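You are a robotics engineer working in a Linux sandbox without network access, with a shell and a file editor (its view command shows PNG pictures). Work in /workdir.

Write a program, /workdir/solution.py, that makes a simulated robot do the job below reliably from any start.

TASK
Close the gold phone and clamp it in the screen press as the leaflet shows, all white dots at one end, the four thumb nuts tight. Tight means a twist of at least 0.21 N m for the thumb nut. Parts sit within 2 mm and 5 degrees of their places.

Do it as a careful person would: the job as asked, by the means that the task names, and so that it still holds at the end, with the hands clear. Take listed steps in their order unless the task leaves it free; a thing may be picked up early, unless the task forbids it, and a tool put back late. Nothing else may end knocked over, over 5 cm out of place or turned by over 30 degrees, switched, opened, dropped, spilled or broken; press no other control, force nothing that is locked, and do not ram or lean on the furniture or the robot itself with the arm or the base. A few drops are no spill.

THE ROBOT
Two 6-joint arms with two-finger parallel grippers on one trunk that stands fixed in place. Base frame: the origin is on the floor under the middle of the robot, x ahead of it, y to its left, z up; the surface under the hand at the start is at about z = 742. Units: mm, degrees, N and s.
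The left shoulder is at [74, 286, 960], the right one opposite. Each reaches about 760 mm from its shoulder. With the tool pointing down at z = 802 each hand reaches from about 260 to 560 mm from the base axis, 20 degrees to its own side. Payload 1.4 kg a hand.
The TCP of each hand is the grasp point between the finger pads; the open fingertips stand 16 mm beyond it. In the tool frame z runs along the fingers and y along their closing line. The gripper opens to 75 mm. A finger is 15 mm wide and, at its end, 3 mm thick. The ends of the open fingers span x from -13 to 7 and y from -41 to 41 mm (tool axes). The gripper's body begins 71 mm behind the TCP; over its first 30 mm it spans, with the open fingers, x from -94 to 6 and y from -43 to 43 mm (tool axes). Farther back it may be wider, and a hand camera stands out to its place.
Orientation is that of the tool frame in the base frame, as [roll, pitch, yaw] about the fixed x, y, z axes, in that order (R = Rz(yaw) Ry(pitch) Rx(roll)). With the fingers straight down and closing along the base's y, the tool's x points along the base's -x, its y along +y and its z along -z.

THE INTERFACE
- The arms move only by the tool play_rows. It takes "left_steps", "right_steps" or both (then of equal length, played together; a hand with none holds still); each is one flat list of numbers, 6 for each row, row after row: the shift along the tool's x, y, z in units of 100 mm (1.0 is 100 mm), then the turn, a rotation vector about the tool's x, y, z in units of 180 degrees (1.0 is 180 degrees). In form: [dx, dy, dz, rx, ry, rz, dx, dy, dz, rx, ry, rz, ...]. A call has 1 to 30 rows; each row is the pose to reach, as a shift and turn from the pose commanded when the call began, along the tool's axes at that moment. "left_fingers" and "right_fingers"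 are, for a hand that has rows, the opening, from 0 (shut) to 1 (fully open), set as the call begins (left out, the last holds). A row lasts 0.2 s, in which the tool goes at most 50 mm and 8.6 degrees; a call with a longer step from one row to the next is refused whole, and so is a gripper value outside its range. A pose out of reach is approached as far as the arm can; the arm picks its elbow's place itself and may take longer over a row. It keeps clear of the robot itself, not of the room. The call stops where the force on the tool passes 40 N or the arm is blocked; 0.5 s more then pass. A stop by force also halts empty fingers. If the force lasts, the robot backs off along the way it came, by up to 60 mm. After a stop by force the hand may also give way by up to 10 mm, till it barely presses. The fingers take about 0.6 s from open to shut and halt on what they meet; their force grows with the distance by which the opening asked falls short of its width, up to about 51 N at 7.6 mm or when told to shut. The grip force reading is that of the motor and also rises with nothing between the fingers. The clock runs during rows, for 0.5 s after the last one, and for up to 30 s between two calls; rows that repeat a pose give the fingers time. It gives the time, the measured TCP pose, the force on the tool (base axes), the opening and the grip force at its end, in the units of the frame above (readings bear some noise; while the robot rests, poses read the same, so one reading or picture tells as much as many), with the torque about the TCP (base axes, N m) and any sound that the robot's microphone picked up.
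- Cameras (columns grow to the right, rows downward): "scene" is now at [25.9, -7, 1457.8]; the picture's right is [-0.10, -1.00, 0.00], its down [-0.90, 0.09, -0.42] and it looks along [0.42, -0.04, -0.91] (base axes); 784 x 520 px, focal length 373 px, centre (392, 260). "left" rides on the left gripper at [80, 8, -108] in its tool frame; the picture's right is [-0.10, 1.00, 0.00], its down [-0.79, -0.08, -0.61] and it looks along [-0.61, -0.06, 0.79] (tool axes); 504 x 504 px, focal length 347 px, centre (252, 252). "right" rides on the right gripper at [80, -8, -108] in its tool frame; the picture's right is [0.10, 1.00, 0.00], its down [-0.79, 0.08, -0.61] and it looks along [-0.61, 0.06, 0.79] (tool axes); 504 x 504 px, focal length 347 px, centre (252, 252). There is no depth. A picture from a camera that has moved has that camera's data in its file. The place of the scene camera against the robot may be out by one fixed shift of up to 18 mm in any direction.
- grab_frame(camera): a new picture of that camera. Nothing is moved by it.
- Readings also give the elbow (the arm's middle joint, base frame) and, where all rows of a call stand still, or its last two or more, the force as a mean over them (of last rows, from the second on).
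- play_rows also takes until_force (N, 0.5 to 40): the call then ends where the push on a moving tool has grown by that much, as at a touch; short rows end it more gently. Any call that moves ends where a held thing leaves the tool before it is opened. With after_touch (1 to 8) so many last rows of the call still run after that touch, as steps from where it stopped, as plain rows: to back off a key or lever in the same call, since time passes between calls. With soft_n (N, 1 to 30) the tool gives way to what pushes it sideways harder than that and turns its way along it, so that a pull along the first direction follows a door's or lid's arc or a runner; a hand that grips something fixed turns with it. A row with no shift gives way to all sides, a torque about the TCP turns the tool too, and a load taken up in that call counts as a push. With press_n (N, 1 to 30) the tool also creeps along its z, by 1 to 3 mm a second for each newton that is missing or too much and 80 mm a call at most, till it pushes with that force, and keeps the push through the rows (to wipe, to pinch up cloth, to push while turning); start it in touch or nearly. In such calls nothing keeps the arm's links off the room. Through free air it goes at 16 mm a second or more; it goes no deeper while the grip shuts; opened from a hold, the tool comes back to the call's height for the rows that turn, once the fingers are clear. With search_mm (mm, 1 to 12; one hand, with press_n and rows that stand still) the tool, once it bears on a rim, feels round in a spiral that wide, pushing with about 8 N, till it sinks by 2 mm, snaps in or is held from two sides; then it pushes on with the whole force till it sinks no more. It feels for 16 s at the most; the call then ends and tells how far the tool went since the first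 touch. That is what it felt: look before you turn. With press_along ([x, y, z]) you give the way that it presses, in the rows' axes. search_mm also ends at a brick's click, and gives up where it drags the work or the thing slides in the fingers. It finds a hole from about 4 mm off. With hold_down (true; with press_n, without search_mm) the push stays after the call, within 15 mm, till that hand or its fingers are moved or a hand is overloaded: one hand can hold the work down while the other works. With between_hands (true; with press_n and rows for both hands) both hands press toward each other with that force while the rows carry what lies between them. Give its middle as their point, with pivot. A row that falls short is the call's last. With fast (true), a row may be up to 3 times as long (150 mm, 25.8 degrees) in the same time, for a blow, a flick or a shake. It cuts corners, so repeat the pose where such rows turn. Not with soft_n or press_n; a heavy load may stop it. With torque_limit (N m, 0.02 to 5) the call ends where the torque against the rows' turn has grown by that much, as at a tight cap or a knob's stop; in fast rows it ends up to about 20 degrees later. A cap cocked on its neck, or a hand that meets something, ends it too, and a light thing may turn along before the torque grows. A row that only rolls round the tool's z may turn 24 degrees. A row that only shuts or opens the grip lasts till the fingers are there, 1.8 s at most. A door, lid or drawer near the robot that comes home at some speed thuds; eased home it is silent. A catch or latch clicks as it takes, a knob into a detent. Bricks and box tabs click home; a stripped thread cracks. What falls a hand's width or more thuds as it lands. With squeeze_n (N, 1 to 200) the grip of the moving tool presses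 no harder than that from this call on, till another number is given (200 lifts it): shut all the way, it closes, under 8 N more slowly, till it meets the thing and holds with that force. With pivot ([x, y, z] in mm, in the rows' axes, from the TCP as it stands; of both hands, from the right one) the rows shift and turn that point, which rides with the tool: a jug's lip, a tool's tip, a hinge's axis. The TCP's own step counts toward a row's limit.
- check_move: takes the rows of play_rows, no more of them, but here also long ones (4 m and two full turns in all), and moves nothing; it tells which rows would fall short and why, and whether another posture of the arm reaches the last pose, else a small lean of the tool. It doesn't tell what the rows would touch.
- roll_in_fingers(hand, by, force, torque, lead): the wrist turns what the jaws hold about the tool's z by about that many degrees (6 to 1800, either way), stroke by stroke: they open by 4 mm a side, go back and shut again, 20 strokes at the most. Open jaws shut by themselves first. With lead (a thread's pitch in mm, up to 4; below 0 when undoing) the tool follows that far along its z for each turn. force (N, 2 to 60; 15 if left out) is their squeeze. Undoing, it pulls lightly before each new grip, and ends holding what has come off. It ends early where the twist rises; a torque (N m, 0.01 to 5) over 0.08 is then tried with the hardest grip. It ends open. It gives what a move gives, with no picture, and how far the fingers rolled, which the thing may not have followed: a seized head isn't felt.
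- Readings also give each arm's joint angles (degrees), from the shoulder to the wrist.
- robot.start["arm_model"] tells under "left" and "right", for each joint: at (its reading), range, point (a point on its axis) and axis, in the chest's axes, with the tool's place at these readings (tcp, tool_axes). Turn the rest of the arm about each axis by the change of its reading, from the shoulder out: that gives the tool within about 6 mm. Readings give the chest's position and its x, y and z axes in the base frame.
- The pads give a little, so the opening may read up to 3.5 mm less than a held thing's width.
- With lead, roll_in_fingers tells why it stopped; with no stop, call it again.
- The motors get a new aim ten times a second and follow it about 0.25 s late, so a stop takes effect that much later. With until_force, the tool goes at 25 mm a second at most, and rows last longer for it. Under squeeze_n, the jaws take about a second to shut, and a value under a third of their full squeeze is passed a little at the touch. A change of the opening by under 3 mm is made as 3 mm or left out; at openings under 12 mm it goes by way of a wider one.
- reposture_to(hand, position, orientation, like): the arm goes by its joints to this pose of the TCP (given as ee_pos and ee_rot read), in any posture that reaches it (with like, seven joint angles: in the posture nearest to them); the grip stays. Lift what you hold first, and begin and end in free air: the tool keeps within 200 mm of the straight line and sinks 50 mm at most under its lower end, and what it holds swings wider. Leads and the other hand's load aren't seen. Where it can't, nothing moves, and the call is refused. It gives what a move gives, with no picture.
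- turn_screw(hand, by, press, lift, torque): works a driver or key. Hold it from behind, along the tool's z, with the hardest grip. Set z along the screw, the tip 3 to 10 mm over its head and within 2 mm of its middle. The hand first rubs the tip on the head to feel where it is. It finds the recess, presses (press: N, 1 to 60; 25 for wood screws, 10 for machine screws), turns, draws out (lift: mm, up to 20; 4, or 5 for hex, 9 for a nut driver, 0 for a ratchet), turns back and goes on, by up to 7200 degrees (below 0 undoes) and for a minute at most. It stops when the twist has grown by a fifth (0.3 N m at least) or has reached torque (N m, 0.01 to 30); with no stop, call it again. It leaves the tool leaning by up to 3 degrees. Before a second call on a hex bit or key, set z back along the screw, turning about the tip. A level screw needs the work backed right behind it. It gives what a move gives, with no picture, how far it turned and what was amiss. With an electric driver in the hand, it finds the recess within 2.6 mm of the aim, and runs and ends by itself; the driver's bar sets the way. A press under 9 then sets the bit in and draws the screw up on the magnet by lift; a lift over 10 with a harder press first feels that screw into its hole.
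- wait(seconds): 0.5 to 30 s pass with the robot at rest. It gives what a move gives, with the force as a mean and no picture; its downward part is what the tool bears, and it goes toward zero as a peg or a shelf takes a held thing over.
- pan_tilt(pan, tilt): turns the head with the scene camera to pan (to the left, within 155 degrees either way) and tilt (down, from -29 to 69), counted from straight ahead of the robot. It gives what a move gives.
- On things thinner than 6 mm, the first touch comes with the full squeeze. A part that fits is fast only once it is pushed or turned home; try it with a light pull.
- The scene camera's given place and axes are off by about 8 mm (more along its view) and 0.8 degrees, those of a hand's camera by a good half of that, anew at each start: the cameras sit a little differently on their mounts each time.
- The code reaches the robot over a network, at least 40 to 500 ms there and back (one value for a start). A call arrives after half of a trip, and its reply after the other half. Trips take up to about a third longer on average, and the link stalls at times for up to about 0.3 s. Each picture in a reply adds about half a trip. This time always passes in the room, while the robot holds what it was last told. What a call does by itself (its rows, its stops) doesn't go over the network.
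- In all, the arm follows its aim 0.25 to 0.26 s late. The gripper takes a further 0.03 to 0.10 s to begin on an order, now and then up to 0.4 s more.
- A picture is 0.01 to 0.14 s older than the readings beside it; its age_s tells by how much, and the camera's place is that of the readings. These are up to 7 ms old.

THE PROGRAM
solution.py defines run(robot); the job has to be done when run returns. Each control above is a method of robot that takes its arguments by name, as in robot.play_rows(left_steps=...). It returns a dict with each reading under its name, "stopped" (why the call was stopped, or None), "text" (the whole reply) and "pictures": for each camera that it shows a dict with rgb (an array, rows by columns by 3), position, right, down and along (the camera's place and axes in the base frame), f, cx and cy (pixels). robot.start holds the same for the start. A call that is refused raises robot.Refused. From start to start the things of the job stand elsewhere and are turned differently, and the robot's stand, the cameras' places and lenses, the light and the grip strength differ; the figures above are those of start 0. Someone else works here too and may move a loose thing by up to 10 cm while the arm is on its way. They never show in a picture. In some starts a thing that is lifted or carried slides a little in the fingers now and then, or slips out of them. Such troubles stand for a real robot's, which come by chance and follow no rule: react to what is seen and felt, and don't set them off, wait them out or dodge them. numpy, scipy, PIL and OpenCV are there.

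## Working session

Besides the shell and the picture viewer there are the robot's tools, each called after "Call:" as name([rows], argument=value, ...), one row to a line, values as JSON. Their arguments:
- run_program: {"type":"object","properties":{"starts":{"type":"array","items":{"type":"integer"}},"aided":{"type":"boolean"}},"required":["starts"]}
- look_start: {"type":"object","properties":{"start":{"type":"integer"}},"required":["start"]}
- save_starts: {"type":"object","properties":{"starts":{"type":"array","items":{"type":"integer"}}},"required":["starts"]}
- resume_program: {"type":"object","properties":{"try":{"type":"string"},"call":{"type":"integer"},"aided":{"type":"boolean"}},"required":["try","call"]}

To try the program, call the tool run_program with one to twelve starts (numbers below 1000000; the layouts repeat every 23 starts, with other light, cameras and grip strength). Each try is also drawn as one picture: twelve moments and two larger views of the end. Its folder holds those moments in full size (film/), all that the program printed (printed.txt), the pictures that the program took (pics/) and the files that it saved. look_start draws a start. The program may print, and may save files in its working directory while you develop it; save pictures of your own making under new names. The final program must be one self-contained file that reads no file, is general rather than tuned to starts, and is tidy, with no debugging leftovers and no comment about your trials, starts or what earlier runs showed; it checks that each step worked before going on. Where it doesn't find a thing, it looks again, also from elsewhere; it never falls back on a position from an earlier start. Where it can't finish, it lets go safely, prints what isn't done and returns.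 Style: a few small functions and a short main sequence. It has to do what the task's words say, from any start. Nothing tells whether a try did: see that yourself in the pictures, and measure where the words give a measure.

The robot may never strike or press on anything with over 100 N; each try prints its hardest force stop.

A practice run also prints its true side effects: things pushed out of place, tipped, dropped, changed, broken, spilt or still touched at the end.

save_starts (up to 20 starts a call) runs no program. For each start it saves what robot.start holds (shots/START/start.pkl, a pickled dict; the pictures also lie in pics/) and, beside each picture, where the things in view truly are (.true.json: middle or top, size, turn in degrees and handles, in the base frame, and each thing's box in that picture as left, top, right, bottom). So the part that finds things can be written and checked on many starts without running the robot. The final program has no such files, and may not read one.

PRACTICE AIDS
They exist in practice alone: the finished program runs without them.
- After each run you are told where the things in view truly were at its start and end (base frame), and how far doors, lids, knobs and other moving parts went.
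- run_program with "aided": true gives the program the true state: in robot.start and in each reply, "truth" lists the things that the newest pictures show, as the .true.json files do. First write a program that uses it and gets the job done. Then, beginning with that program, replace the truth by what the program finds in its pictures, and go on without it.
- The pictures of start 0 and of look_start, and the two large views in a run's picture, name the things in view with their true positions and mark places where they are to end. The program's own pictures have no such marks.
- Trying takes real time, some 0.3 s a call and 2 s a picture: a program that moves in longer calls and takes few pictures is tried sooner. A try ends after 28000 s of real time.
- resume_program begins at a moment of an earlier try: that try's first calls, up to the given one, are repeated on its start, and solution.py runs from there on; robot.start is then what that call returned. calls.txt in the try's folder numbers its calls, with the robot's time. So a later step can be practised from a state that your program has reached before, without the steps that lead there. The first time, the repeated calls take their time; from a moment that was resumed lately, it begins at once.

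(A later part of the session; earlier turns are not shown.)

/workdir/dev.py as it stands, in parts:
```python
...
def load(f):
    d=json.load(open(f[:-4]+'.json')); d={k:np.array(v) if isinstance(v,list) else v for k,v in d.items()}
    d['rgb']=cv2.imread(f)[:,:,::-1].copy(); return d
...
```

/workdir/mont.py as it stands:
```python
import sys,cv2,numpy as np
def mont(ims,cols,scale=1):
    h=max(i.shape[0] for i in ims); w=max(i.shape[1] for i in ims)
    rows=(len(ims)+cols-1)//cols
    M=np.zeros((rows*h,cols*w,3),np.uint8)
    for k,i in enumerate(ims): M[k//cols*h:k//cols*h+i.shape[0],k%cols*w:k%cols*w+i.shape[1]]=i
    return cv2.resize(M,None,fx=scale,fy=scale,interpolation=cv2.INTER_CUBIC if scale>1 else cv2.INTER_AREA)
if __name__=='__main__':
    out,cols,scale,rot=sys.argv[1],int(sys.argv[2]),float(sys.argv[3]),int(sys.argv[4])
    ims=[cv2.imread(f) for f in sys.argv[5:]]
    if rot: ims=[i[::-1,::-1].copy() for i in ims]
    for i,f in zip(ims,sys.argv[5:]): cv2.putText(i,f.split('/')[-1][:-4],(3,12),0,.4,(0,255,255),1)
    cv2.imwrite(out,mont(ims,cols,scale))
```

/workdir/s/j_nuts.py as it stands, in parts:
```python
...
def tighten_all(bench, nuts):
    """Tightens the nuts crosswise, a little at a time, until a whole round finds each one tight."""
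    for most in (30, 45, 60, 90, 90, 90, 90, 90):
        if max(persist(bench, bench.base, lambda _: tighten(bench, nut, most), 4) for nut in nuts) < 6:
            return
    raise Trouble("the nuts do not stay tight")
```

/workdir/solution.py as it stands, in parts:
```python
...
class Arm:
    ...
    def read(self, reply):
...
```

```bash
cd /workdir; sed -n '795,830p' runs/053_start31/log.txt | cut -c1-190; echo ....; sed -n '1172,1215p' runs/053_start32/log.txt | cut -c1-190
```

```text
[632 1076s]     steer [ 0.55  3.32 -0.43  0.32 -0.19  0.35]
[633 1077s]     steer [-0.35  0.66 -1.14  0.41 -0.07 -0.04]
[634 1081s] stroke 171.59 2145.23 26.90 0.01 [-0.08  1.55 -0.37  0.48 -0.09 -0.77] true yaw 71 z 791 [783.0, 798.0] plate [428.0, 255.0] 124 [777.0, 806.0]
[635 1083s] strokes 0.04 left 31 8.00
[635 1083s] route 3.00 1.90 21.00 [21.   25.34]
[637 1087s]   pic 131 mat:0.86/7 robot:0.90/40 robot:0.96/42 base:1.00/46 plate:0.87/101 nut:0.94/77 nut:0.96/77
[638 1090s]     steer [-0.22  1.94  0.77  0.14  0.06  0.14]
[639 1094s] STOPPED stopped in row 8 (left hand): the held thing left the tool; the commanded pose is now the measured one
[639 1094s] stroke 171.78 1973.22 0.70 -0.09 [-23.44   7.92  -2.14   3.43   4.91 -42.07] true yaw -94 z 791 [784.0, 799.0] plate [428.0, 255.0] 124 [778.0, 806.0]
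[639 1094s] TROUBLE the left arm: stopped in row 8 (left hand): the held thing left the tool; the commanded pose is now the measured one
[639 1094s] MARK trouble
[642 1098s] strokes 0.05 left 25 8.00
[646 1102s] route 0.00 0.00 22.05 [22.05 25.02]
[648 1106s]   pic 132 mat:0.89/9 robot:0.92/50 robot:0.94/52 plate:0.97/69 nut:0.97/61 nut:0.91/78
[649 1108s]     steer [-0.28  0.76 -0.5   0.22 -0.    0.09]
[650 1112s] STOPPED stopped in row 9 (left hand): the held thing left the tool; the commanded pose is now the measured one
[650 1112s] stroke 171.66 1973.34 1.80 -0.04 [ 1.5  23.06  0.73  5.81 -0.34  1.17] true yaw 117 z 791 [784.0, 799.0] plate [428.0, 255.0] 124 [778.0, 806.0]
[650 1112s] TROUBLE the left arm: stopped in row 9 (left hand): the held thing left the tool; the commanded pose is now the measured one
[650 1112s] MARK trouble
[655 1119s] route 15.00 0.00 18.22 [18.9  18.22]
[659 1126s]   pic 133 mat:0.67/19 base:0.93/74 plate:0.95/101 nut:1.00/35 nut:0.95/39 nut:0.98/37 nut:1.00/37
[659 1126s]   pic 133 mat:0.67/19 base:0.93/74 plate:0.95/101 nut:1.00/35 nut:0.95/39 nut:0.98/37 nut:1.00/37
[659 1126s] strokes 0.06 left 31 8.00
[660 1127s] route 3.00 0.00 18.19 [18.19 25.16]
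[662 1131s]   pic 134 robot:0.95/51 robot:0.94/53 base:0.64/139 plate:0.75/166 nut:0.92/77 nut:0.93/78
[662 1131s]   pic 134 robot:0.95/51 robot:0.94/53 base:0.65/139 plate:0.75/167 nut:0.92/77 nut:0.93/78
[662 1131s]   second look [np.float64(0.9298279303389648), np.float64(0.6370537885865012)] [np.float64(0.9344710933275806), np.float64(0.6505169605650902)]
[663 1134s]     steer [-0.79 -0.33 -0.51  0.04 -0.22 -0.24]
[664 1137s] stroke 171.60 2145.92 26.90 0.00 [-0.49 -0.04 -0.47  0.34 -0.1  -0.08] true yaw -130 z 791 [783.0, 798.0] plate [427.0, 255.0] 124 [777.0, 805.0]
[665 1139s] MARK snug
[665 1139s] strokes 0.15 left 9 8.00
[665 1139s] route 0.00 0.00 21.79 [21.79 24.56]
[667 1142s]   pic 135 mat:0.88/11 robot:0.95/49 robot:0.93/36 plate:0.89/69 nut:0.87/77 nut:0.92/80
[668 1145s]     steer [ 0.16  1.79 -1.71  0.08  0.03  0.32]
[669 1146s]     steer [-0.84  0.11  1.78  0.08  0.03  0.12]
[670 1147s]     steer [ 1.94  0.01  1.05 -0.01 -0.57  0.13]
....
[1029 1622s]   twist 0.37 -179.02 24.90 -1.07 true yaw -155 z 790 [783.0, 798.0] plate [543.0, 120.0] 32 [777.0, 805.0]
[1029 1622s] tightened 12.45 0.37 24.90 0.08 low -1.07
[1031 1625s] MARK tight
[1031 1625s] strokes 0.26 left 11 32.00
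[1031 1625s] route 6.00 1.30 22.19 [22.19 24.12]
[1033 1627s]   pic 137 mat:0.58/6 robot:0.87/53 robot:0.76/53 plate:0.85/28 nut:0.97/44 nut:0.94/73
[1034 1630s]     steer [-0.55  3.23 -1.06  0.21  0.21  0.19]
[1035 1631s]     steer [ 0.5   1.85 -3.84 -0.04 -0.48  0.02]
[1036 1632s]     steer [-6.1   1.82 -3.97  0.33  0.45 -0.21]
[1037 1634s]     steer [-2.59  0.52 -2.03 -0.2  -0.84 -0.15]
[1038 1635s]     steer [ 3.97 -1.62  6.12 -0.94 -3.11 -0.11]
[1039 1636s]     steer [ 6.48 -2.56  7.34 -1.19 -3.58 -0.11]
[1040 1637s]     steer [ 6.9  -2.07  7.14 -1.19 -3.58 -0.01]
[1041 1638s]     steer [ 4.25 -1.9   1.23 -0.95 -3.11 -0.11]
[1042 1640s]     steer [ 7.28 -1.52  7.92 -1.01 -3.23 -0.06]
[1043 1641s]     steer [ 4.37 -0.68  6.91 -0.88 -2.68 -0.01]
[1045 1644s] TROUBLE a nut was not gripped
[1045 1644s] MARK trouble
[1048 1648s] route 6.00 0.00 19.74 [19.74 20.35]
[1052 1655s]   pic 138 mat:0.79/23 base:1.00/60 plate:0.96/84 nut:0.95/30 nut:0.97/32 nut:0.96/33 nut:0.95/28
[1052 1655s]   pic 138 mat:0.79/23 base:1.00/60 plate:0.96/84 nut:0.95/30 nut:0.97/32 nut:0.96/33 nut:0.95/28
[1052 1655s] strokes 0.35 left 11 32.00
[1053 1656s] route 22.00 1.30 23.48 [23.48 24.12]
[1055 1660s]   pic 139 mat:1.00/6 robot:0.86/53 robot:0.71/53 plate:0.81/26 nut:0.97/51 nut:0.93/75
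[1056 1663s]     steer [ 0.4  -1.01  3.8  -0.06 -0.52 -0.21]
[1057 1664s]     steer [-1.86  1.43 -3.6   0.11  0.14  0.  ]
[1058 1666s]     steer [ 0.21  1.02 -3.56 -0.42 -0.51 -0.03]
[1059 1667s]     steer [-4.51  0.67 -2.28 -0.22  0.06 -0.21]
[1060 1668s]     steer [ 0.56  0.12  0.05 -0.6  -1.18 -0.14]
[1063 1672s]     steer [ 0.69  0.21  3.12  0.03 -0.59 -0.29]
[1064 1674s]     steer [ 1.11  1.39  1.14 -0.22 -0.46 -0.15]
[1066 1675s]   twist 0.12 175.54 24.90 1.86 true yaw 17 z 790 [783.0, 798.0] plate [543.0, 120.0] 32 [777.0, 805.0]
[1067 1676s]   twist 0.14 174.53 24.90 1.46 true yaw 17 z 790 [783.0, 798.0] plate [543.0, 120.0] 32 [777.0, 805.0]
[1068 1677s]   twist 0.25 173.54 24.90 1.25 true yaw 17 z 790 [783.0, 798.0] plate [543.0, 120.0] 32 [777.0, 805.0]
[1069 1678s]   twist 0.30 172.64 24.90 1.34 true yaw 16 z 790 [783.0, 798.0] plate [543.0, 120.0] 32 [777.0, 805.0]
[1070 1679s]   twist 0.32 172.13 24.90 1.74 true yaw 16 z 790 [783.0, 798.0] plate [543.0, 120.0] 32 [777.0, 805.0]
[1071 1680s]   twist 0.33 171.13 24.90 1.74 true yaw 15 z 790 [783.0, 798.0] plate [543.0, 120.0] 32 [777.0, 805.0]
[1072 1680s]   twist 0.49 170.63 24.90 1.34 true yaw 15 z 790 [783.0, 798.0] plate [543.0, 120.0] 32 [777.0, 805.0]
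[1072 1680s] tightened 6.26 0.49 24.90 0.08 low 1.34
[1074 1683s] MARK tight
[1074 1683s] strokes 0.12 left 13 24.00
[1074 1683s] route 3.00 1.30 19.64 [19.64 24.94]
[1076 1686s]   pic 140 robot:0.95/53 robot:0.54/53 base:1.00/24 plate:0.79/60 nut:0.97/75 nut:0.95/75
[1077 1688s]     steer [-1.51  1.81 -2.85  0.02 -0.07 -0.08]
```

```bash
cd /workdir; python3 - <<'E'
import re
p='s/j_nuts.py'
s=open(p).read()
s=s.replace("for most in (30, 45, 60, 90, 90, 90, 90, 90):","for most in (30, 45, 60, *[90] * 9):")
open(p,'w').write(s)
E
cp -r s s_v9; python3 build.py final; cp solution.py final_v2.py; awk 'length>120' solution.py | wc -l; grep -n -i "dev\|truth\|open(" solution.py | head; wc -l solution.py; python3 -c "import ast;ast.parse(open('solution.py').read())"; python3 -m pyflakes solution.py 2>&1 | head; sed -n 1,40p solution.py
```

```text
0
1810 solution.py
python3.13: No module named pyflakes
"""Closes the gold phone and clamps it in the screen press.

Shape models are matched to the pictures. One Kalman filter holds the places of the parts and the errors of
the arms and cameras, so that every picture improves both. Units: mm, degrees, N and N m.
"""
import contextlib
import itertools
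from typing import NamedTuple

import cv2
import numpy as np
from numpy.linalg import inv, norm
from scipy import fft
from scipy.linalg import block_diag
from scipy.ndimage import gaussian_filter1d, maximum_filter1d
from scipy.optimize import linprog
from scipy.spatial import ConvexHull
from scipy.spatial.transform import Rotation

X, Y, Z = 0, 1, 2
SURFACE = 742.0


class Trouble(Exception):
    """A step did not work out."""


class Bump(Trouble):
    """An arm met something."""


# ---------------------------------------------------------------- poses, singly or in stacks

def shift(x=0.0, y=0.0, z=0.0):
    place = np.stack(np.broadcast_arrays(x, y, z), -1)
    pose = np.zeros(place.shape[:-1] + (4, 4)) + np.eye(4)
    pose[..., :3, 3] = place
    return pose
```

Call:
run_program(starts=[112,113,114,115,116,117,118,119,120,121,122,123])

```text
start 112: the program ran to its end; ended at 2086 s after 1232 calls; force stops 0; side effects: none; picture: runs/054_start112/film.png
truly, at the start (base frame, mm): screen press base middle [546.0, 154.0, 770.0], turned -46.0 degrees; pressing pad middle [270.0, 135.0, 744.0], turned -47.0 degrees; open gold phone middle [659.0, 31.0, 745.0], turned 40.0 degrees; small logic board middle [486.0, 42.0, 744.0], turned 132.0 degrees; narrow silver battery middle [634.0, -135.0, 744.0], turned -90.0 degrees; small phone screen middle [718.0, -25.0, 751.0], turned 45.0 degrees; pressing pad middle [383.0, 23.0, 744.0], turned -44.0 degrees; press plate middle [407.0, 253.0, 756.0], turned 49.0 degrees; thumb nut middle [546.0, 15.0, 749.0], turned -128.0 degrees; thumb nut middle [474.0, -44.0, 749.0], turned 67.0 degrees; thumb nut middle [562.0, -101.0, 749.0], turned -168.0 degrees; thumb nut middle [401.0, 97.0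, 749.0], turned -70.0 degrees; tablet battery middle [325.0, 375.0, 745.0], turned -45.0 degrees; tablet main board middle [223.0, 329.0, 751.0], turned -45.0 degrees; shield can middle [194.0, 251.0, 744.0], turned -45.0 degrees; tablet battery middle [269.0, 431.0, 745.0], turned -45.0 degrees
truly, at the end (base frame, mm): screen press base middle [546.0, 154.0, 770.0], turned -46.0 degrees; press plate middle [547.0, 154.0, 791.0], turned 134.0 degrees; thumb nut middle [464.0, 174.0, 790.0], turned -160.0 degrees; thumb nut middle [564.0, 71.0, 790.0], turned 73.0 degrees; thumb nut middle [528.0, 237.0, 790.0], turned -178.0 degrees; thumb nut middle [628.0, 133.0, 790.0], turned -76.0 degrees; tablet main board middle [223.0, 329.0, 751.0], turned -45.0 degrees; tablet battery middle [269.0, 431.0, 745.0], turned -45.0 degrees; tablet battery middle [325.0, 375.0, 745.0], turned -45.0 degrees; shield can middle [194.0, 251.0, 744.0], turned -45.0 degrees; open tablet middle [127.0, 537.0, 755.0], turned -45.0 degrees; tablet leaflet middle [289.0, 699.0, 873.0], turned -45.0 degrees

start 113: the program ran to its end; ended at 1921 s after 1064 calls; force stops 0; side effects: none; picture: runs/054_start113/film.png
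truly, at the start (base frame, mm): screen press base middle [499.0, 46.0, 770.0], turned -43.0 degrees; pressing pad middle [252.0, 11.0, 744.0], turned -37.0 degrees; open gold phone middle [620.0, -62.0, 745.0], turned 46.0 degrees; small logic board middle [594.0, -241.0, 744.0], turned -23.0 degrees; narrow silver battery middle [417.0, -11.0, 744.0], turned 139.0 degrees; small phone screen middle [682.0, -131.0, 751.0], turned 45.0 degrees; pressing pad middle [347.0, -112.0, 744.0], turned -10.0 degrees; press plate middle [368.0, 163.0, 756.0], turned 45.0 degrees; thumb nut middle [476.0, -147.0, 749.0], turned -21.0 degrees; thumb nut middle [568.0, -184.0, 749.0], turned -179.0 degrees; thumb nut middle [484.0, -221.0, 749.0], turned -66.0 degrees; thumb nut middle [326.0, 36.0, 749.0], turned 151.0 degrees; tablet main board middle [187.0, 223.0, 751.0], turned -45.0 degrees; tablet battery middle [290.0, 269.0, 745.0], turned -45.0 degrees; tablet battery middle [233.0, 325.0, 745.0], turned -45.0 degrees
truly, at the end (base frame, mm): screen press base middle [499.0, 46.0, 770.0], turned -44.0 degrees; press plate middle [499.0, 46.0, 791.0], turned -44.0 degrees; thumb nut middle [582.0, 29.0, 790.0], turned -24.0 degrees; thumb nut middle [478.0, 128.0, 790.0], turned 179.0 degrees; thumb nut middle [520.0, -36.0, 790.0], turned 102.0 degrees; thumb nut middle [416.0, 63.0, 790.0], turned 150.0 degrees; tablet battery middle [233.0, 325.0, 745.0], turned -45.0 degrees; open tablet middle [92.0, 431.0, 755.0], turned -45.0 degrees; tablet leaflet middle [254.0, 593.0, 873.0], turned -45.0 degrees; tablet battery middle [290.0, 269.0, 745.0], turned -45.0 degrees; tablet main board middle [187.0, 223.0, 751.0], turned -45.0 degrees

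start 114: the program ran to its end; ended at 2258 s after 1572 calls; force stops 0; side effects: none; picture: runs/054_start114/film.png
truly, at the start (base frame, mm): screen press base middle [529.0, 82.0, 770.0], turned -54.0 degrees; pressing pad middle [266.0, 52.0, 744.0], turned -41.0 degrees; open gold phone middle [633.0, -47.0, 745.0], turned -139.0 degrees; small logic board middle [546.0, -254.0, 744.0], turned -126.0 degrees; narrow silver battery middle [518.0, -179.0, 744.0], turned 145.0 degrees; small phone screen middle [706.0, -104.0, 751.0], turned 46.0 degrees; pressing pad middle [387.0, -35.0, 744.0], turned 33.0 degrees; press plate middle [403.0, 198.0, 756.0], turned 45.0 degrees; thumb nut middle [495.0, -98.0, 749.0], turned 172.0 degrees; thumb nut middle [601.0, -172.0, 749.0], turned 141.0 degrees; thumb nut middle [621.0, -258.0, 749.0], turned 157.0 degrees; thumb nut middle [295.0, 118.0, 749.0], turned 152.0 degrees; shield can middle [194.0, 180.0, 744.0], turned -45.0 degrees; tablet main board middle [223.0, 258.0, 751.0], turned -45.0 degrees; tablet battery middle [325.0, 304.0, 745.0], turned -45.0 degrees; tablet battery middle [269.0, 361.0, 745.0], turned -45.0 degrees
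truly, at the end (base frame, mm): screen press base middle [530.0, 82.0, 770.0], turned -54.0 degrees; press plate middle [530.0, 81.0, 791.0], turned 126.0 degrees; thumb nut middle [608.0, 50.0, 790.0], turned 154.0 degrees; thumb nut middle [523.0, 167.0, 790.0], turned 140.0 degrees; thumb nut middle [536.0, -3.0, 790.0], turned -54.0 degrees; thumb nut middle [451.0, 113.0, 790.0], turned 127.0 degrees; open tablet middle [127.0, 467.0, 755.0], turned -45.0 degrees; tablet battery middle [269.0, 361.0, 745.0], turned -45.0 degrees; tablet main board middle [223.0, 258.0, 751.0], turned -45.0 degrees; tablet battery middle [325.0, 304.0, 745.0], turned -45.0 degrees; tablet leaflet middle [289.0, 628.0, 873.0], turned -45.0 degrees; shield can middle [194.0, 180.0, 744.0], turned -45.0 degrees

start 115: the program ran to its end; ended at 1712 s after 1021 calls; force stops 0; side effects: none; picture: runs/054_start115/film.png
truly, at the start (base frame, mm): screen press base middle [466.0, 72.0, 770.0], turned -66.0 degrees; pressing pad middle [201.0, 60.0, 744.0], turned -45.0 degrees; open gold phone middle [592.0, -31.0, 745.0], turned 53.0 degrees; small logic board middle [487.0, -309.0, 744.0], turned -64.0 degrees; narrow silver battery middle [465.0, -212.0, 744.0], turned 163.0 degrees; small phone screen middle [647.0, -95.0, 751.0], turned 45.0 degrees; pressing pad middle [373.0, -59.0, 744.0], turned 108.0 degrees; press plate middle [332.0, 198.0, 756.0], turned 45.0 degrees; thumb nut middle [493.0, -138.0, 749.0], turned 6.0 degrees; thumb nut middle [538.0, -168.0, 749.0], turned 140.0 degrees; thumb nut middle [532.0, -271.0, 749.0], turned -129.0 degrees; thumb nut middle [307.0, 21.0, 749.0], turned 98.0 degrees; tablet main board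 middle [152.0, 258.0, 751.0], turned -45.0 degrees; tablet battery middle [255.0, 304.0, 745.0], turned -45.0 degrees; tablet battery middle [198.0, 361.0, 745.0], turned -45.0 degrees; press leaflet middle [591.0, 265.0, 873.0], turned -48.0 degrees
truly, at the end (base frame, mm): screen press base middle [466.0, 72.0, 770.0], turned -66.0 degrees; press plate middle [466.0, 71.0, 791.0], turned 113.0 degrees; thumb nut middle [396.0, 120.0, 790.0], turned 14.0 degrees; thumb nut middle [479.0, 156.0, 790.0], turned 138.0 degrees; thumb nut middle [454.0, -12.0, 790.0], turned -87.0 degrees; thumb nut middle [536.0, 24.0, 790.0], turned 108.0 degrees; tablet battery middle [198.0, 361.0, 745.0], turned -45.0 degrees; tablet battery middle [255.0, 304.0, 745.0], turned -45.0 degrees; tablet main board middle [152.0, 258.0, 751.0], turned -45.0 degrees; tablet leaflet middle [218.0, 628.0, 873.0], turned -45.0 degrees; press leaflet middle [591.0, 265.0, 873.0], turned -48.0 degrees

start 116: the program ran to its end; ended at 1588 s after 939 calls; force stops 0; side effects: none; picture: runs/054_start116/film.png
truly, at the start (base frame, mm): screen press base middle [533.0, 276.0, 770.0], turned -10.0 degrees; pressing pad middle [270.0, 258.0, 744.0], turned -46.0 degrees; open gold phone middle [654.0, 180.0, 745.0], turned 45.0 degrees; small logic board middle [415.0, 37.0, 744.0], turned -52.0 degrees; narrow silver battery middle [476.0, 98.0, 744.0], turned 18.0 degrees; small phone screen middle [718.0, 117.0, 751.0], turned 45.0 degrees; pressing pad middle [388.0, 175.0, 744.0], turned -51.0 degrees; press plate middle [403.0, 410.0, 756.0], turned 45.0 degrees; thumb nut middle [527.0, 46.0, 749.0], turned 100.0 degrees; thumb nut middle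 [634.0, 54.0, 749.0], turned -8.0 degrees; thumb nut middle [574.0, -47.0, 749.0], turned -21.0 degrees; thumb nut middle [283.0, 338.0, 749.0], turned -47.0 degrees; shield can middle [194.0, 392.0, 744.0], turned -45.0 degrees; tablet main board middle [223.0, 470.0, 751.0], turned -45.0 degrees; tablet battery middle [325.0, 516.0, 745.0], turned -45.0 degrees; tablet battery middle [269.0, 573.0, 745.0], turned -45.0 degrees
truly, at the end (base frame, mm): screen press base middle [533.0, 276.0, 770.0], turned -10.0 degrees; press plate middle [533.0, 275.0, 791.0], turned -11.0 degrees; thumb nut middle [612.0, 307.0, 790.0], turned 94.0 degrees; thumb nut middle [596.0, 218.0, 790.0], turned -7.0 degrees; thumb nut middle [471.0, 333.0, 790.0], turned -8.0 degrees; thumb nut middle [454.0, 245.0, 790.0], turned -102.0 degrees; shield can middle [194.0, 392.0, 744.0], turned -45.0 degrees; tablet main board middle [223.0, 470.0, 751.0], turned -45.0 degrees; tablet battery middle [325.0, 516.0, 745.0], turned -45.0 degrees; tablet battery middle [269.0, 573.0, 745.0], turned -45.0 degrees; small camera middle [-7.0, 516.0, 745.0], turned -45.0 degrees; open tablet middle [127.0, 679.0, 755.0], turned -45.0 degrees

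start 117: the program ran to its end; ended at 1403 s after 955 calls; force stops 0; side effects: none; picture: runs/054_start117/film.png
truly, at the start (base frame, mm): screen press base middle [473.0, 276.0, 770.0], turned -150.0 degrees; pressing pad middle [280.0, 301.0, 744.0], turned -131.0 degrees; open gold phone middle [610.0, 226.0, 745.0], turned 49.0 degrees; small logic board middle [524.0, 20.0, 744.0], turned -107.0 degrees; narrow silver battery middle [501.0, 158.0, 744.0], turned 39.0 degrees; small phone screen middle [682.0, 152.0, 751.0], turned 45.0 degrees; pressing pad middle [349.0, 122.0, 744.0], turned -75.0 degrees; press plate middle [368.0, 446.0, 756.0], turned 47.0 degrees; thumb nut middle [576.0, 123.0, 749.0], turned 157.0 degrees; thumb nut middle [516.0, 97.0, 749.0], turned 51.0 degrees; thumb nut middle [592.0, -22.0, 747.0], turned -100.0 degrees; thumb nut middle [240.0, 351.0, 749.0], turned -51.0 degrees; tablet main board middle [187.0, 506.0, 751.0], turned -45.0 degrees; tablet battery middle [290.0, 552.0, 745.0], turned -45.0 degrees; tablet battery middle [233.0, 608.0, 745.0], turned -45.0 degrees; vibration motor middle [49.0, 552.0, 745.0], turned -45.0 degrees
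truly, at the end (base frame, mm): screen press base middle [473.0, 276.0, 770.0], turned -150.0 degrees; press plate middle [473.0, 276.0, 791.0], turned -150.0 degrees; thumb nut middle [558.0, 273.0, 790.0], turned 130.0 degrees; thumb nut middle [433.0, 202.0, 790.0], turned -173.0 degrees; thumb nut middle [388.0, 280.0, 790.0], turned -82.0 degrees; thumb nut middle [513.0, 351.0, 790.0], turned 140.0 degrees; tablet main board middle [187.0, 506.0, 751.0], turned -45.0 degrees; tablet battery middle [290.0, 552.0, 745.0], turned -45.0 degrees; tablet battery middle [233.0, 608.0, 745.0], turned -45.0 degrees; small camera middle [-42.0, 552.0, 745.0], turned -45.0 degrees; open tablet middle [92.0, 714.0, 755.0], turned -45.0 degrees

start 118: the program ran to its end; ended at 1585 s after 1087 calls; force stops 0; side effects: none; picture: runs/054_start118/film.png
truly, at the start (base frame, mm): screen press base middle [559.0, 240.0, 770.0], turned -44.0 degrees; pressing pad middle [269.0, 190.0, 744.0], turned -49.0 degrees; open gold phone middle [643.0, 99.0, 745.0], turned 43.0 degrees; small logic board middle [539.0, 36.0, 744.0], turned 117.0 degrees; narrow silver battery middle [568.0, -88.0, 744.0], turned -140.0 degrees; small phone screen middle [712.0, 46.0, 751.0], turned 43.0 degrees; pressing pad middle [402.0, 106.0, 744.0], turned 36.0 degrees; press plate middle [367.0, 298.0, 756.0], turned 47.0 degrees; thumb nut middle [451.0, 36.0, 749.0], turned -142.0 degrees; thumb nut middle [500.0, -64.0, 749.0], turned -179.0 degrees; thumb nut middle [623.0, -31.0, 749.0], turned -152.0 degrees; thumb nut middle [447.0, 216.0, 749.0], turned -28.0 degrees; shield can middle [194.0, 322.0, 744.0], turned -45.0 degrees; tablet main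 board middle [223.0, 400.0, 751.0], turned -45.0 degrees; tablet battery middle [325.0, 445.0, 745.0], turned -45.0 degrees; tablet battery middle [269.0, 502.0, 745.0], turned -45.0 degrees
truly, at the end (base frame, mm): screen press base middle [559.0, 240.0, 770.0], turned -45.0 degrees; press plate middle [558.0, 240.0, 791.0], turned 135.0 degrees; thumb nut middle [642.0, 221.0, 790.0], turned -164.0 degrees; thumb nut middle [476.0, 258.0, 790.0], turned -178.0 degrees; thumb nut middle [539.0, 322.0, 790.0], turned -123.0 degrees; thumb nut middle [578.0, 157.0, 790.0], turned -113.0 degrees; tablet main board middle [223.0, 400.0, 751.0], turned -45.0 degrees; shield can middle [194.0, 322.0, 744.0], turned -45.0 degrees; tablet battery middle [269.0, 502.0, 745.0], turned -45.0 degrees; tablet battery middle [325.0, 445.0, 745.0], turned -45.0 degrees; open tablet middle [127.0, 608.0, 755.0], turned -45.0 degrees; tablet speaker middle [4.0, 527.0, 745.0], turned -45.0 degrees; tablet leaflet middle [289.0, 770.0, 873.0], turned -45.0 degrees

start 119: the program ran to its end; ended at 2127 s after 1401 calls; force stops 0; side effects: none; picture: runs/054_start119/film.png
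truly, at the start (base frame, mm): screen press base middle [509.0, 54.0, 770.0], turned -2.0 degrees; pressing pad middle [269.0, 62.0, 744.0], turned -44.0 degrees; open gold phone middle [646.0, -40.0, 745.0], turned 39.0 degrees; small logic board middle [467.0, -130.0, 744.0], turned 67.0 degrees; narrow silver battery middle [573.0, -198.0, 744.0], turned 126.0 degrees; small phone screen middle [702.0, -102.0, 751.0], turned 42.0 degrees; pressing pad middle [371.0, -45.0, 744.0], turned 138.0 degrees; press plate middle [403.0, 198.0, 756.0], turned 45.0 degrees; thumb nut middle [574.0, -121.0, 749.0], turned 131.0 degrees; thumb nut middle [550.0, -266.0, 749.0], turned -62.0 degrees; thumb nut middle [661.0, -197.0, 749.0], turned -31.0 degrees; thumb nut middle [333.0, 86.0, 749.0], turned 134.0 degrees; shield can middle [194.0, 180.0, 744.0], turned -45.0 degrees; tablet main board middle [223.0, 258.0, 751.0], turned -45.0 degrees; tablet battery middle [325.0, 304.0, 745.0], turned -45.0 degrees; tablet battery middle [269.0, 361.0, 745.0], turned -45.0 degrees
truly, at the end (base frame, mm): screen press base middle [509.0, 54.0, 770.0], turned -2.0 degrees; press plate middle [508.0, 55.0, 791.0], turned -2.0 degrees; thumb nut middle [436.0, 11.0, 790.0], turned 119.0 degrees; thumb nut middle [438.0, 101.0, 790.0], turned -53.0 degrees; thumb nut middle [580.0, 7.0, 790.0], turned -14.0 degrees; thumb nut middle [582.0, 97.0, 790.0], turned 114.0 degrees; open tablet middle [127.0, 467.0, 755.0], turned -45.0 degrees; tablet battery middle [269.0, 361.0, 745.0], turned -45.0 degrees; tablet main board middle [223.0, 258.0, 751.0], turned -45.0 degrees; tablet battery middle [325.0, 304.0, 745.0], turned -45.0 degrees; tablet leaflet middle [289.0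, 628.0, 873.0], turned -45.0 degrees; shield can middle [194.0, 180.0, 744.0], turned -45.0 degrees

start 120: the program ran to its end; ended at 1644 s after 1068 calls; force stops 0; side effects: none; picture: runs/054_start120/film.png
truly, at the start (base frame, mm): screen press base middle [494.0, 186.0, 770.0], turned 136.0 degrees; pressing pad middle [247.0, 148.0, 744.0], turned -42.0 degrees; open gold phone middle [621.0, 77.0, 745.0], turned 38.0 degrees; small logic board middle [697.0, -43.0, 744.0], turned -95.0 degrees; narrow silver battery middle [398.0, -40.0, 744.0], turned 44.0 degrees; small phone screen middle [682.0, 11.0, 751.0], turned 45.0 degrees; pressing pad middle [389.0, 75.0, 744.0], turned -68.0 degrees; press plate middle [368.0, 304.0, 756.0], turned 45.0 degrees; thumb nut middle [484.0, -24.0, 749.0], turned 63.0 degrees; thumb nut middle [575.0, -59.0, 749.0], turned 115.0 degrees; thumb nut middle [451.0, -71.0, 749.0], turned 94.0 degrees; thumb nut middle [271.0, 231.0, 749.0], turned -165.0 degrees; tablet main board middle [187.0, 364.0, 751.0], turned -45.0 degrees; tablet battery middle [290.0, 410.0, 745.0], turned -45.0 degrees; tablet battery middle [233.0, 467.0, 745.0], turned -45.0 degrees
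truly, at the end (base frame, mm): screen press base middle [494.0, 186.0, 770.0], turned 136.0 degrees; pressing pad middle [495.0, 186.0, 760.0], turned -44.0 degrees; press plate middle [493.0, 186.0, 791.0], turned 136.0 degrees; thumb nut middle [411.0, 204.0, 790.0], turned 63.0 degrees; thumb nut middle [515.0, 104.0, 790.0], turned 114.0 degrees; thumb nut middle [577.0, 168.0, 790.0], turned 89.0 degrees; thumb nut middle [474.0, 269.0, 790.0], turned -163.0 degrees; tablet main board middle [187.0, 364.0, 751.0], turned -45.0 degrees; tablet battery middle [233.0, 467.0, 745.0], turned -45.0 degrees; tablet battery middle [290.0, 410.0, 745.0], turned -45.0 degrees; open tablet middle [92.0, 573.0, 755.0], turned -45.0 degrees; tablet leaflet middle [254.0, 734.0, 873.0], turned -45.0 degrees

start 121: the program ran to its end; ended at 1461 s after 916 calls; force stops 0; side effects: none; picture: runs/054_start121/film.png
truly, at the start (base frame, mm): screen press base middle [450.0, 239.0, 770.0], turned 56.0 degrees; pressing pad middle [230.0, 230.0, 744.0], turned -45.0 degrees; open gold phone middle [617.0, 145.0, 745.0], turned 39.0 degrees; small logic board middle [691.0, 13.0, 743.0], turned -119.0 degrees; narrow silver battery middle [518.0, 101.0, 744.0], turned -52.0 degrees; small phone screen middle [674.0, 86.0, 751.0], turned 43.0 degrees; pressing pad middle [339.0, 120.0, 744.0], turned -45.0 degrees; press plate middle [368.0, 375.0, 756.0], turned 45.0 degrees; thumb nut middle [450.0, 74.0, 749.0], turned 98.0 degrees; thumb nut middle [537.0, 5.0, 749.0], turned 69.0 degrees; thumb nut middle [504.0, -41.0, 749.0], turned -158.0 degrees; thumb nut middle [258.0, 299.0, 749.0], turned -87.0 degrees; tablet battery middle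 [290.0, 481.0, 745.0], turned -45.0 degrees; tablet main board middle [187.0, 435.0, 751.0], turned -45.0 degrees; tablet battery middle [233.0, 537.0, 745.0], turned -45.0 degrees; press leaflet middle [687.0, 376.0, 873.0], turned -44.0 degrees
truly, at the end (base frame, mm): screen press base middle [449.0, 239.0, 770.0], turned 56.0 degrees; pressing pad middle [450.0, 239.0, 760.0], turned 56.0 degrees; press plate middle [449.0, 239.0, 791.0], turned 56.0 degrees; thumb nut middle [452.0, 324.0, 790.0], turned 104.0 degrees; thumb nut middle [447.0, 154.0, 790.0], turned 51.0 degrees; thumb nut middle [372.0, 204.0, 790.0], turned -156.0 degrees; thumb nut middle [527.0, 274.0, 790.0], turned -164.0 degrees; tablet main board middle [187.0, 435.0, 751.0], turned -45.0 degrees; tablet battery middle [290.0, 481.0, 745.0], turned -45.0 degrees; tablet battery middle [233.0, 537.0, 745.0], turned -45.0 degrees; open tablet middle [92.0, 643.0, 755.0], turned -45.0 degrees; tablet speaker middle [-32.0, 562.0, 745.0], turned -45.0 degrees; tablet leaflet middle [254.0, 805.0, 873.0], turned -45.0 degrees

start 122: the program ran to its end; ended at 1547 s after 919 calls; force stops 0; side effects: none; picture: runs/054_start122/film.png
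truly, at the start (base frame, mm): screen press base middle [425.0, 54.0, 770.0], turned -45.0 degrees; pressing pad middle [230.0, 88.0, 744.0], turned -45.0 degrees; open gold phone middle [624.0, 2.0, 745.0], turned 46.0 degrees; small logic board middle [510.0, -215.0, 744.0], turned -72.0 degrees; narrow silver battery middle [483.0, -124.0, 744.0], turned 11.0 degrees; small phone screen middle [678.0, -51.0, 751.0], turned 44.0 degrees; pressing pad middle [390.0, -86.0, 744.0], turned 150.0 degrees; press plate middle [365.0, 229.0, 756.0], turned 43.0 degrees; thumb nut middle [455.0, -170.0, 749.0], turned -93.0 degrees; thumb nut middle [533.0, -62.0, 749.0], turned 110.0 degrees; thumb nut middle [636.0, -181.0, 747.0], turned 84.0 degrees; thumb nut middle [271.0, 150.0, 749.0], turned -117.0 degrees; tablet main board middle [187.0, 293.0, 751.0], turned -45.0 degrees; tablet battery middle [290.0, 339.0, 745.0], turned -45.0 degrees; tablet battery middle [233.0, 396.0, 745.0], turned -45.0 degrees; press leaflet middle [686.0, 259.0, 873.0], turned -44.0 degrees
truly, at the end (base frame, mm): screen press base middle [425.0, 54.0, 770.0], turned -45.0 degrees; press plate middle [425.0, 54.0, 791.0], turned -46.0 degrees; thumb nut middle [343.0, 74.0, 790.0], turned 76.0 degrees; thumb nut middle [508.0, 35.0, 790.0], turned 106.0 degrees; thumb nut middle [444.0, -28.0, 790.0], turned 137.0 degrees; thumb nut middle [407.0, 137.0, 790.0], turned -125.0 degrees; tablet battery middle [233.0, 396.0, 745.0], turned -45.0 degrees; tablet main board middle [187.0, 293.0, 751.0], turned -45.0 degrees; tablet battery middle [290.0, 339.0, 745.0], turned -45.0 degrees; open tablet middle [92.0, 502.0, 755.0], turned -45.0 degrees; tablet leaflet middle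 [254.0, 664.0, 873.0], turned -45.0 degrees

start 123: the program ran to its end; ended at 1494 s after 832 calls; force stops 0; side effects: none; picture: runs/054_start123/film.png
truly, at the start (base frame, mm): screen press base middle [428.0, 255.0, 770.0], turned -56.0 degrees; pressing pad middle [357.0, 147.0, 744.0], turned -48.0 degrees; open gold phone middle [544.0, 153.0, 745.0], turned 38.0 degrees; small logic board middle [457.0, -118.0, 744.0], turned 22.0 degrees; narrow silver battery middle [350.0, 9.0, 744.0], turned 62.0 degrees; small phone screen middle [609.0, 92.0, 751.0], turned 45.0 degrees; pressing pad middle [269.0, 120.0, 744.0], turned -45.0 degrees; press plate middle [295.0, 384.0, 756.0], turned 46.0 degrees; thumb nut middle [466.0, 69.0, 749.0], turned -64.0 degrees; thumb nut middle [415.0, -29.0, 749.0], turned -167.0 degrees; thumb nut middle [467.0, 0.0, 749.0], turned -146.0 degrees; thumb nut middle [212.0, 239.0, 749.0], turned 91.0 degrees; tablet battery middle [219.0, 481.0, 745.0], turned -45.0 degrees; press leaflet middle [671.0, 364.0, 873.0], turned -45.0 degrees
truly, at the end (base frame, mm): screen press base middle [428.0, 255.0, 770.0], turned -56.0 degrees; press plate middle [428.0, 255.0, 791.0], turned 124.0 degrees; thumb nut middle [505.0, 220.0, 790.0], turned -26.0 degrees; thumb nut middle [425.0, 340.0, 790.0], turned 35.0 degrees; thumb nut middle [351.0, 290.0, 790.0], turned -153.0 degrees; thumb nut middle [430.0, 171.0, 790.0], turned -179.0 degrees; tablet battery middle [219.0, 481.0, 745.0], turned -45.0 degrees; tablet battery middle [163.0, 537.0, 745.0], turned -45.0 degrees; antenna block middle [-60.0, 520.0, 745.0], turned -45.0 degrees; open tablet middle [21.0, 643.0, 755.0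], turned -45.0 degrees; tablet speaker middle [-103.0, 562.0, 745.0], turned -45.0 degrees; tablet leaflet middle [183.0, 805.0, 873.0], turned -45.0 degrees
```

```bash
cd /workdir; for d in runs/054_start*; do echo "$d printed=[$(cat $d/printed.txt | head -3)] repost=$(grep -c reposture $d/calls.txt) pan=$(grep -c pan_tilt $d/calls.txt) pics=$(ls $d/pics/*.png | wc -l)"; done; ls runs/054_start112; cat pv.py; grep -n "SYMMETRY =" solution.py
```

```text
runs/054_start112 printed=[] repost=1 pan=3 pics=151
runs/054_start113 printed=[] repost=0 pan=1 pics=147
runs/054_start114 printed=[] repost=3 pan=6 pics=203
runs/054_start115 printed=[] repost=0 pan=3 pics=153
runs/054_start116 printed=[] repost=0 pan=2 pics=136
runs/054_start117 printed=[] repost=1 pan=3 pics=151
runs/054_start118 printed=[] repost=0 pan=3 pics=155
runs/054_start119 printed=[] repost=0 pan=2 pics=160
runs/054_start120 printed=[] repost=1 pan=7 pics=162
runs/054_start121 printed=[] repost=0 pan=4 pics=147
runs/054_start122 printed=[] repost=1 pan=3 pics=154
runs/054_start123 printed=[] repost=3 pan=6 pics=147
calls.txt
film
film.png
pics
printed.txt
solution.py
"""pv.py run cols scale first last (indices in the sorted list of pictures; negative from the end)"""
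import sys,glob,cv2,os
from mont import mont
run,cols,scale,a,b=sys.argv[1],int(sys.argv[2]),float(sys.argv[3]),int(sys.argv[4]),int(sys.argv[5])
F=sorted(glob.glob(f'runs/{run}/pics/*.png'),key=lambda f:int(os.path.basename(f).split('_')[0])); ims=[]
for f in F[a:b or None]:
    im=cv2.imread(f); s=scale*504/im.shape[1]; im=cv2.resize(im,None,fx=s,fy=s,interpolation=cv2.INTER_AREA)
    cv2.putText(im,os.path.basename(f)[:-4],(4,16),0,.6,(0,255,255),2); ims.append(im)
cv2.imwrite('pics/m.png',mont(ims,cols))
251:SYMMETRY = {"pad": 180, "plate": 180, "nut": 8}
```

View /workdir/runs/054_start114/film.png

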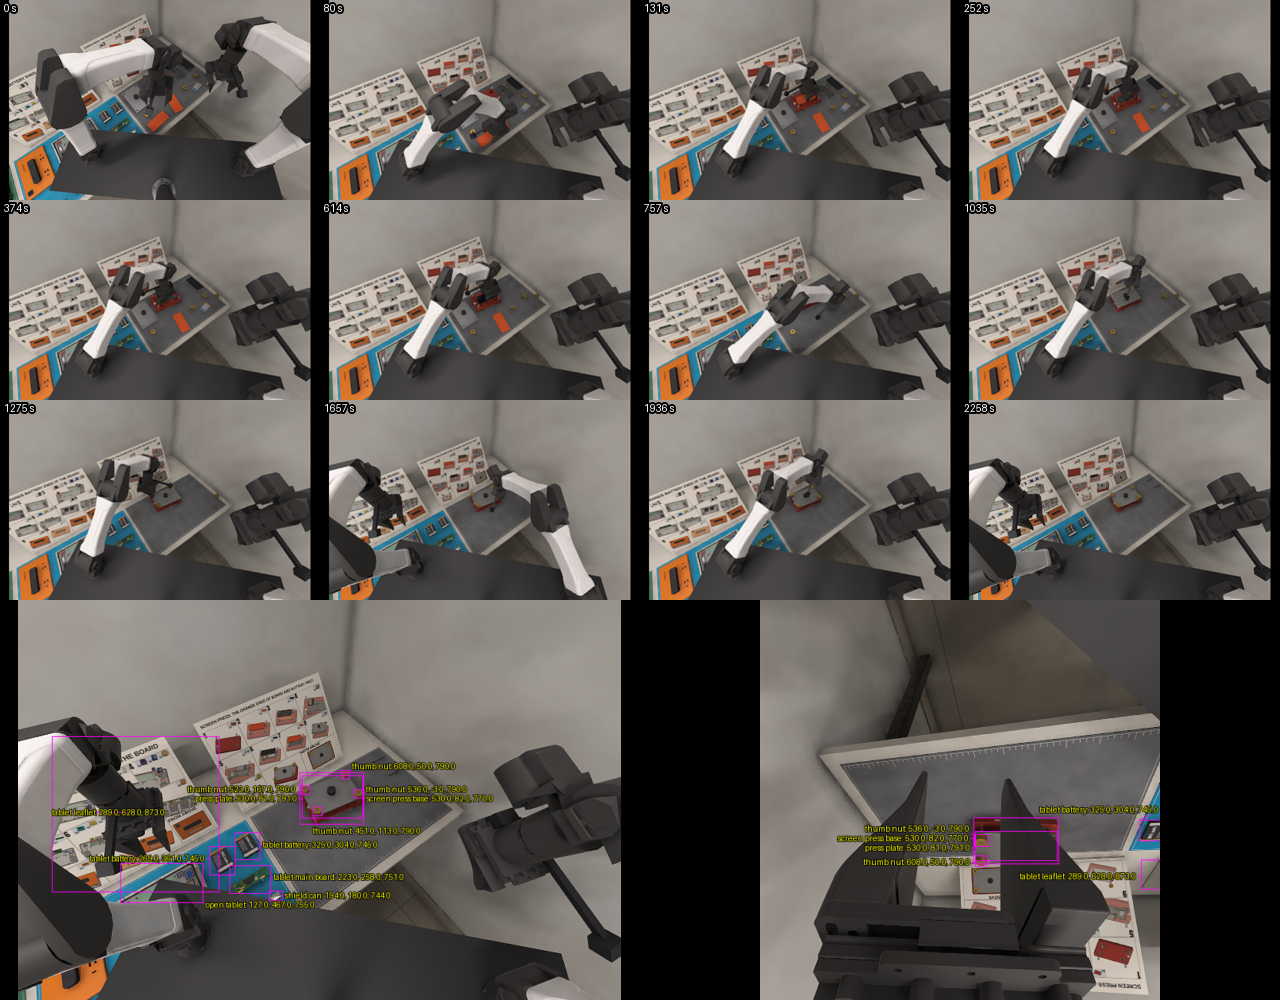

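```bash
cd /workdir; ls runs/054_start112/pics | head -6; cat runs/054_start112/pics/$(ls runs/054_start112/pics | grep json | sed -n 30p); echo; cat mont.py; cat > t53.py <<'E'
"""pictures just after a part was let go over the press"""
import sys,glob,json,os,cv2,numpy as np
from mont import mont
B={112:(546,154,-46),113:(499,46,-44),114:(530,82,-54),115:(466,72,-66),116:(533,276,-10),117:(473,276,-150),118:(559,240,-45),119:(509,54,-2),120:(494,186,136),121:(449,239,56),122:(425,54,-45),123:(428,255,-56)}
def pics(s):
    F=sorted(glob.glob(f'runs/054_start{s}/pics/*.png'),key=lambda f:int(os.path.basename(f).split('_')[0]))
    out=[];prev=None
    for f in F:
        j=json.load(open(f[:-4]+'.json'))
        if 'scene' in f: prev=None; continue
        p=np.array(j['position']); R=np.array([j['right'],j['down'],j['along']]).T
        tcp=p+R@np.array([0,-2,134.])
        if prev is not None and np.linalg.norm((tcp-prev)[:2])<14 and 18<(tcp-prev)[2] and np.linalg.norm(tcp[:2]-B[s][:2])<60:
            out.append(f)
        prev=tcp
    return out
if __name__=='__main__':
    for s in B: print(s,[os.path.basename(f)[:-4] for f in pics(s)])
E
python3 t53.py
```

```text
000_left.json
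000_left.png
000_right.json
000_right.png
000_scene.json
000_scene.png
{"position": [438.3, 46.4, 892.3], "right": [-0.1827, 0.983, 0.019], "down": [0.3753, 0.0519, 0.9255], "along": [0.9087, 0.1762, -0.3784], "f": 346.6, "cx": 252.0, "cy": 252.0, "age_s": 0.039}
import sys,cv2,numpy as np
def mont(ims,cols,scale=1):
    h=max(i.shape[0] for i in ims); w=max(i.shape[1] for i in ims)
    rows=(len(ims)+cols-1)//cols
    M=np.zeros((rows*h,cols*w,3),np.uint8)
    for k,i in enumerate(ims): M[k//cols*h:k//cols*h+i.shape[0],k%cols*w:k%cols*w+i.shape[1]]=i
    return cv2.resize(M,None,fx=scale,fy=scale,interpolation=cv2.INTER_CUBIC if scale>1 else cv2.INTER_AREA)
if __name__=='__main__':
    out,cols,scale,rot=sys.argv[1],int(sys.argv[2]),float(sys.argv[3]),int(sys.argv[4])
    ims=[cv2.imread(f) for f in sys.argv[5:]]
    if rot: ims=[i[::-1,::-1].copy() for i in ims]
    for i,f in zip(ims,sys.argv[5:]): cv2.putText(i,f.split('/')[-1][:-4],(3,12),0,.4,(0,255,255),1)
    cv2.imwrite(out,mont(ims,cols,scale))
112 ['072_left', '126_left', '164_left', '267_left', '334_left', '358_left', '383_left']
113 ['069_left', '125_left', '184_left', '232_left', '288_left', '329_left', '362_left']
114 ['138_left', '216_left', '301_left', '353_left', '517_left', '539_left', '568_left']
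115 ['078_left', '138_left', '221_left', '288_left', '350_left', '392_left', '416_left']
116 ['070_left', '139_left', '173_left', '206_left', '282_left', '307_left', '335_left']
117 ['084_left', '102_left', '156_left', '183_left', '231_left', '313_left', '339_left', '366_left']
118 ['074_left', '138_left', '213_left', '286_left', '412_left', '437_left', '466_left']
119 ['074_left', '143_left', '215_left', '293_left', '370_left', '410_left', '442_left']
120 ['080_left', '133_left', '376_left', '403_left', '428_left', '455_left', '483_left']
121 ['068_left', '120_left', '230_left', '277_left', '358_left', '383_left', '413_left']
122 ['069_left', '194_left', '224_right', '302_left', '355_left', '403_left', '429_left']
123 ['072_left', '106_left', '164_left', '192_left', '244_left', '304_left', '312_left', '340_left']
```

```bash
cd /workdir; cat > t54.py <<'E'
from t53 import *
def show(S,out):
    ims=[]
    for s in S:
        F=pics(s)
        k=[-4,-3,-2] if s!=123 else [-5,-4,-2]
        for f in [F[i] for i in k]:
            im=cv2.imread(f)[::-1,::-1][110:470,40:464].copy()
            cv2.putText(im,f"{s} "+os.path.basename(f)[:-4],(4,16),0,.6,(0,255,255),2); ims.append(im)
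    cv2.imwrite(out,mont(ims,3))
show([112,113,114,115],'pics/m1.png');show([116,117,118,119],'pics/m2.png');show([120,121,122,123],'pics/m3.png')
E
python3 t54.py
```

```text
(no output)
```

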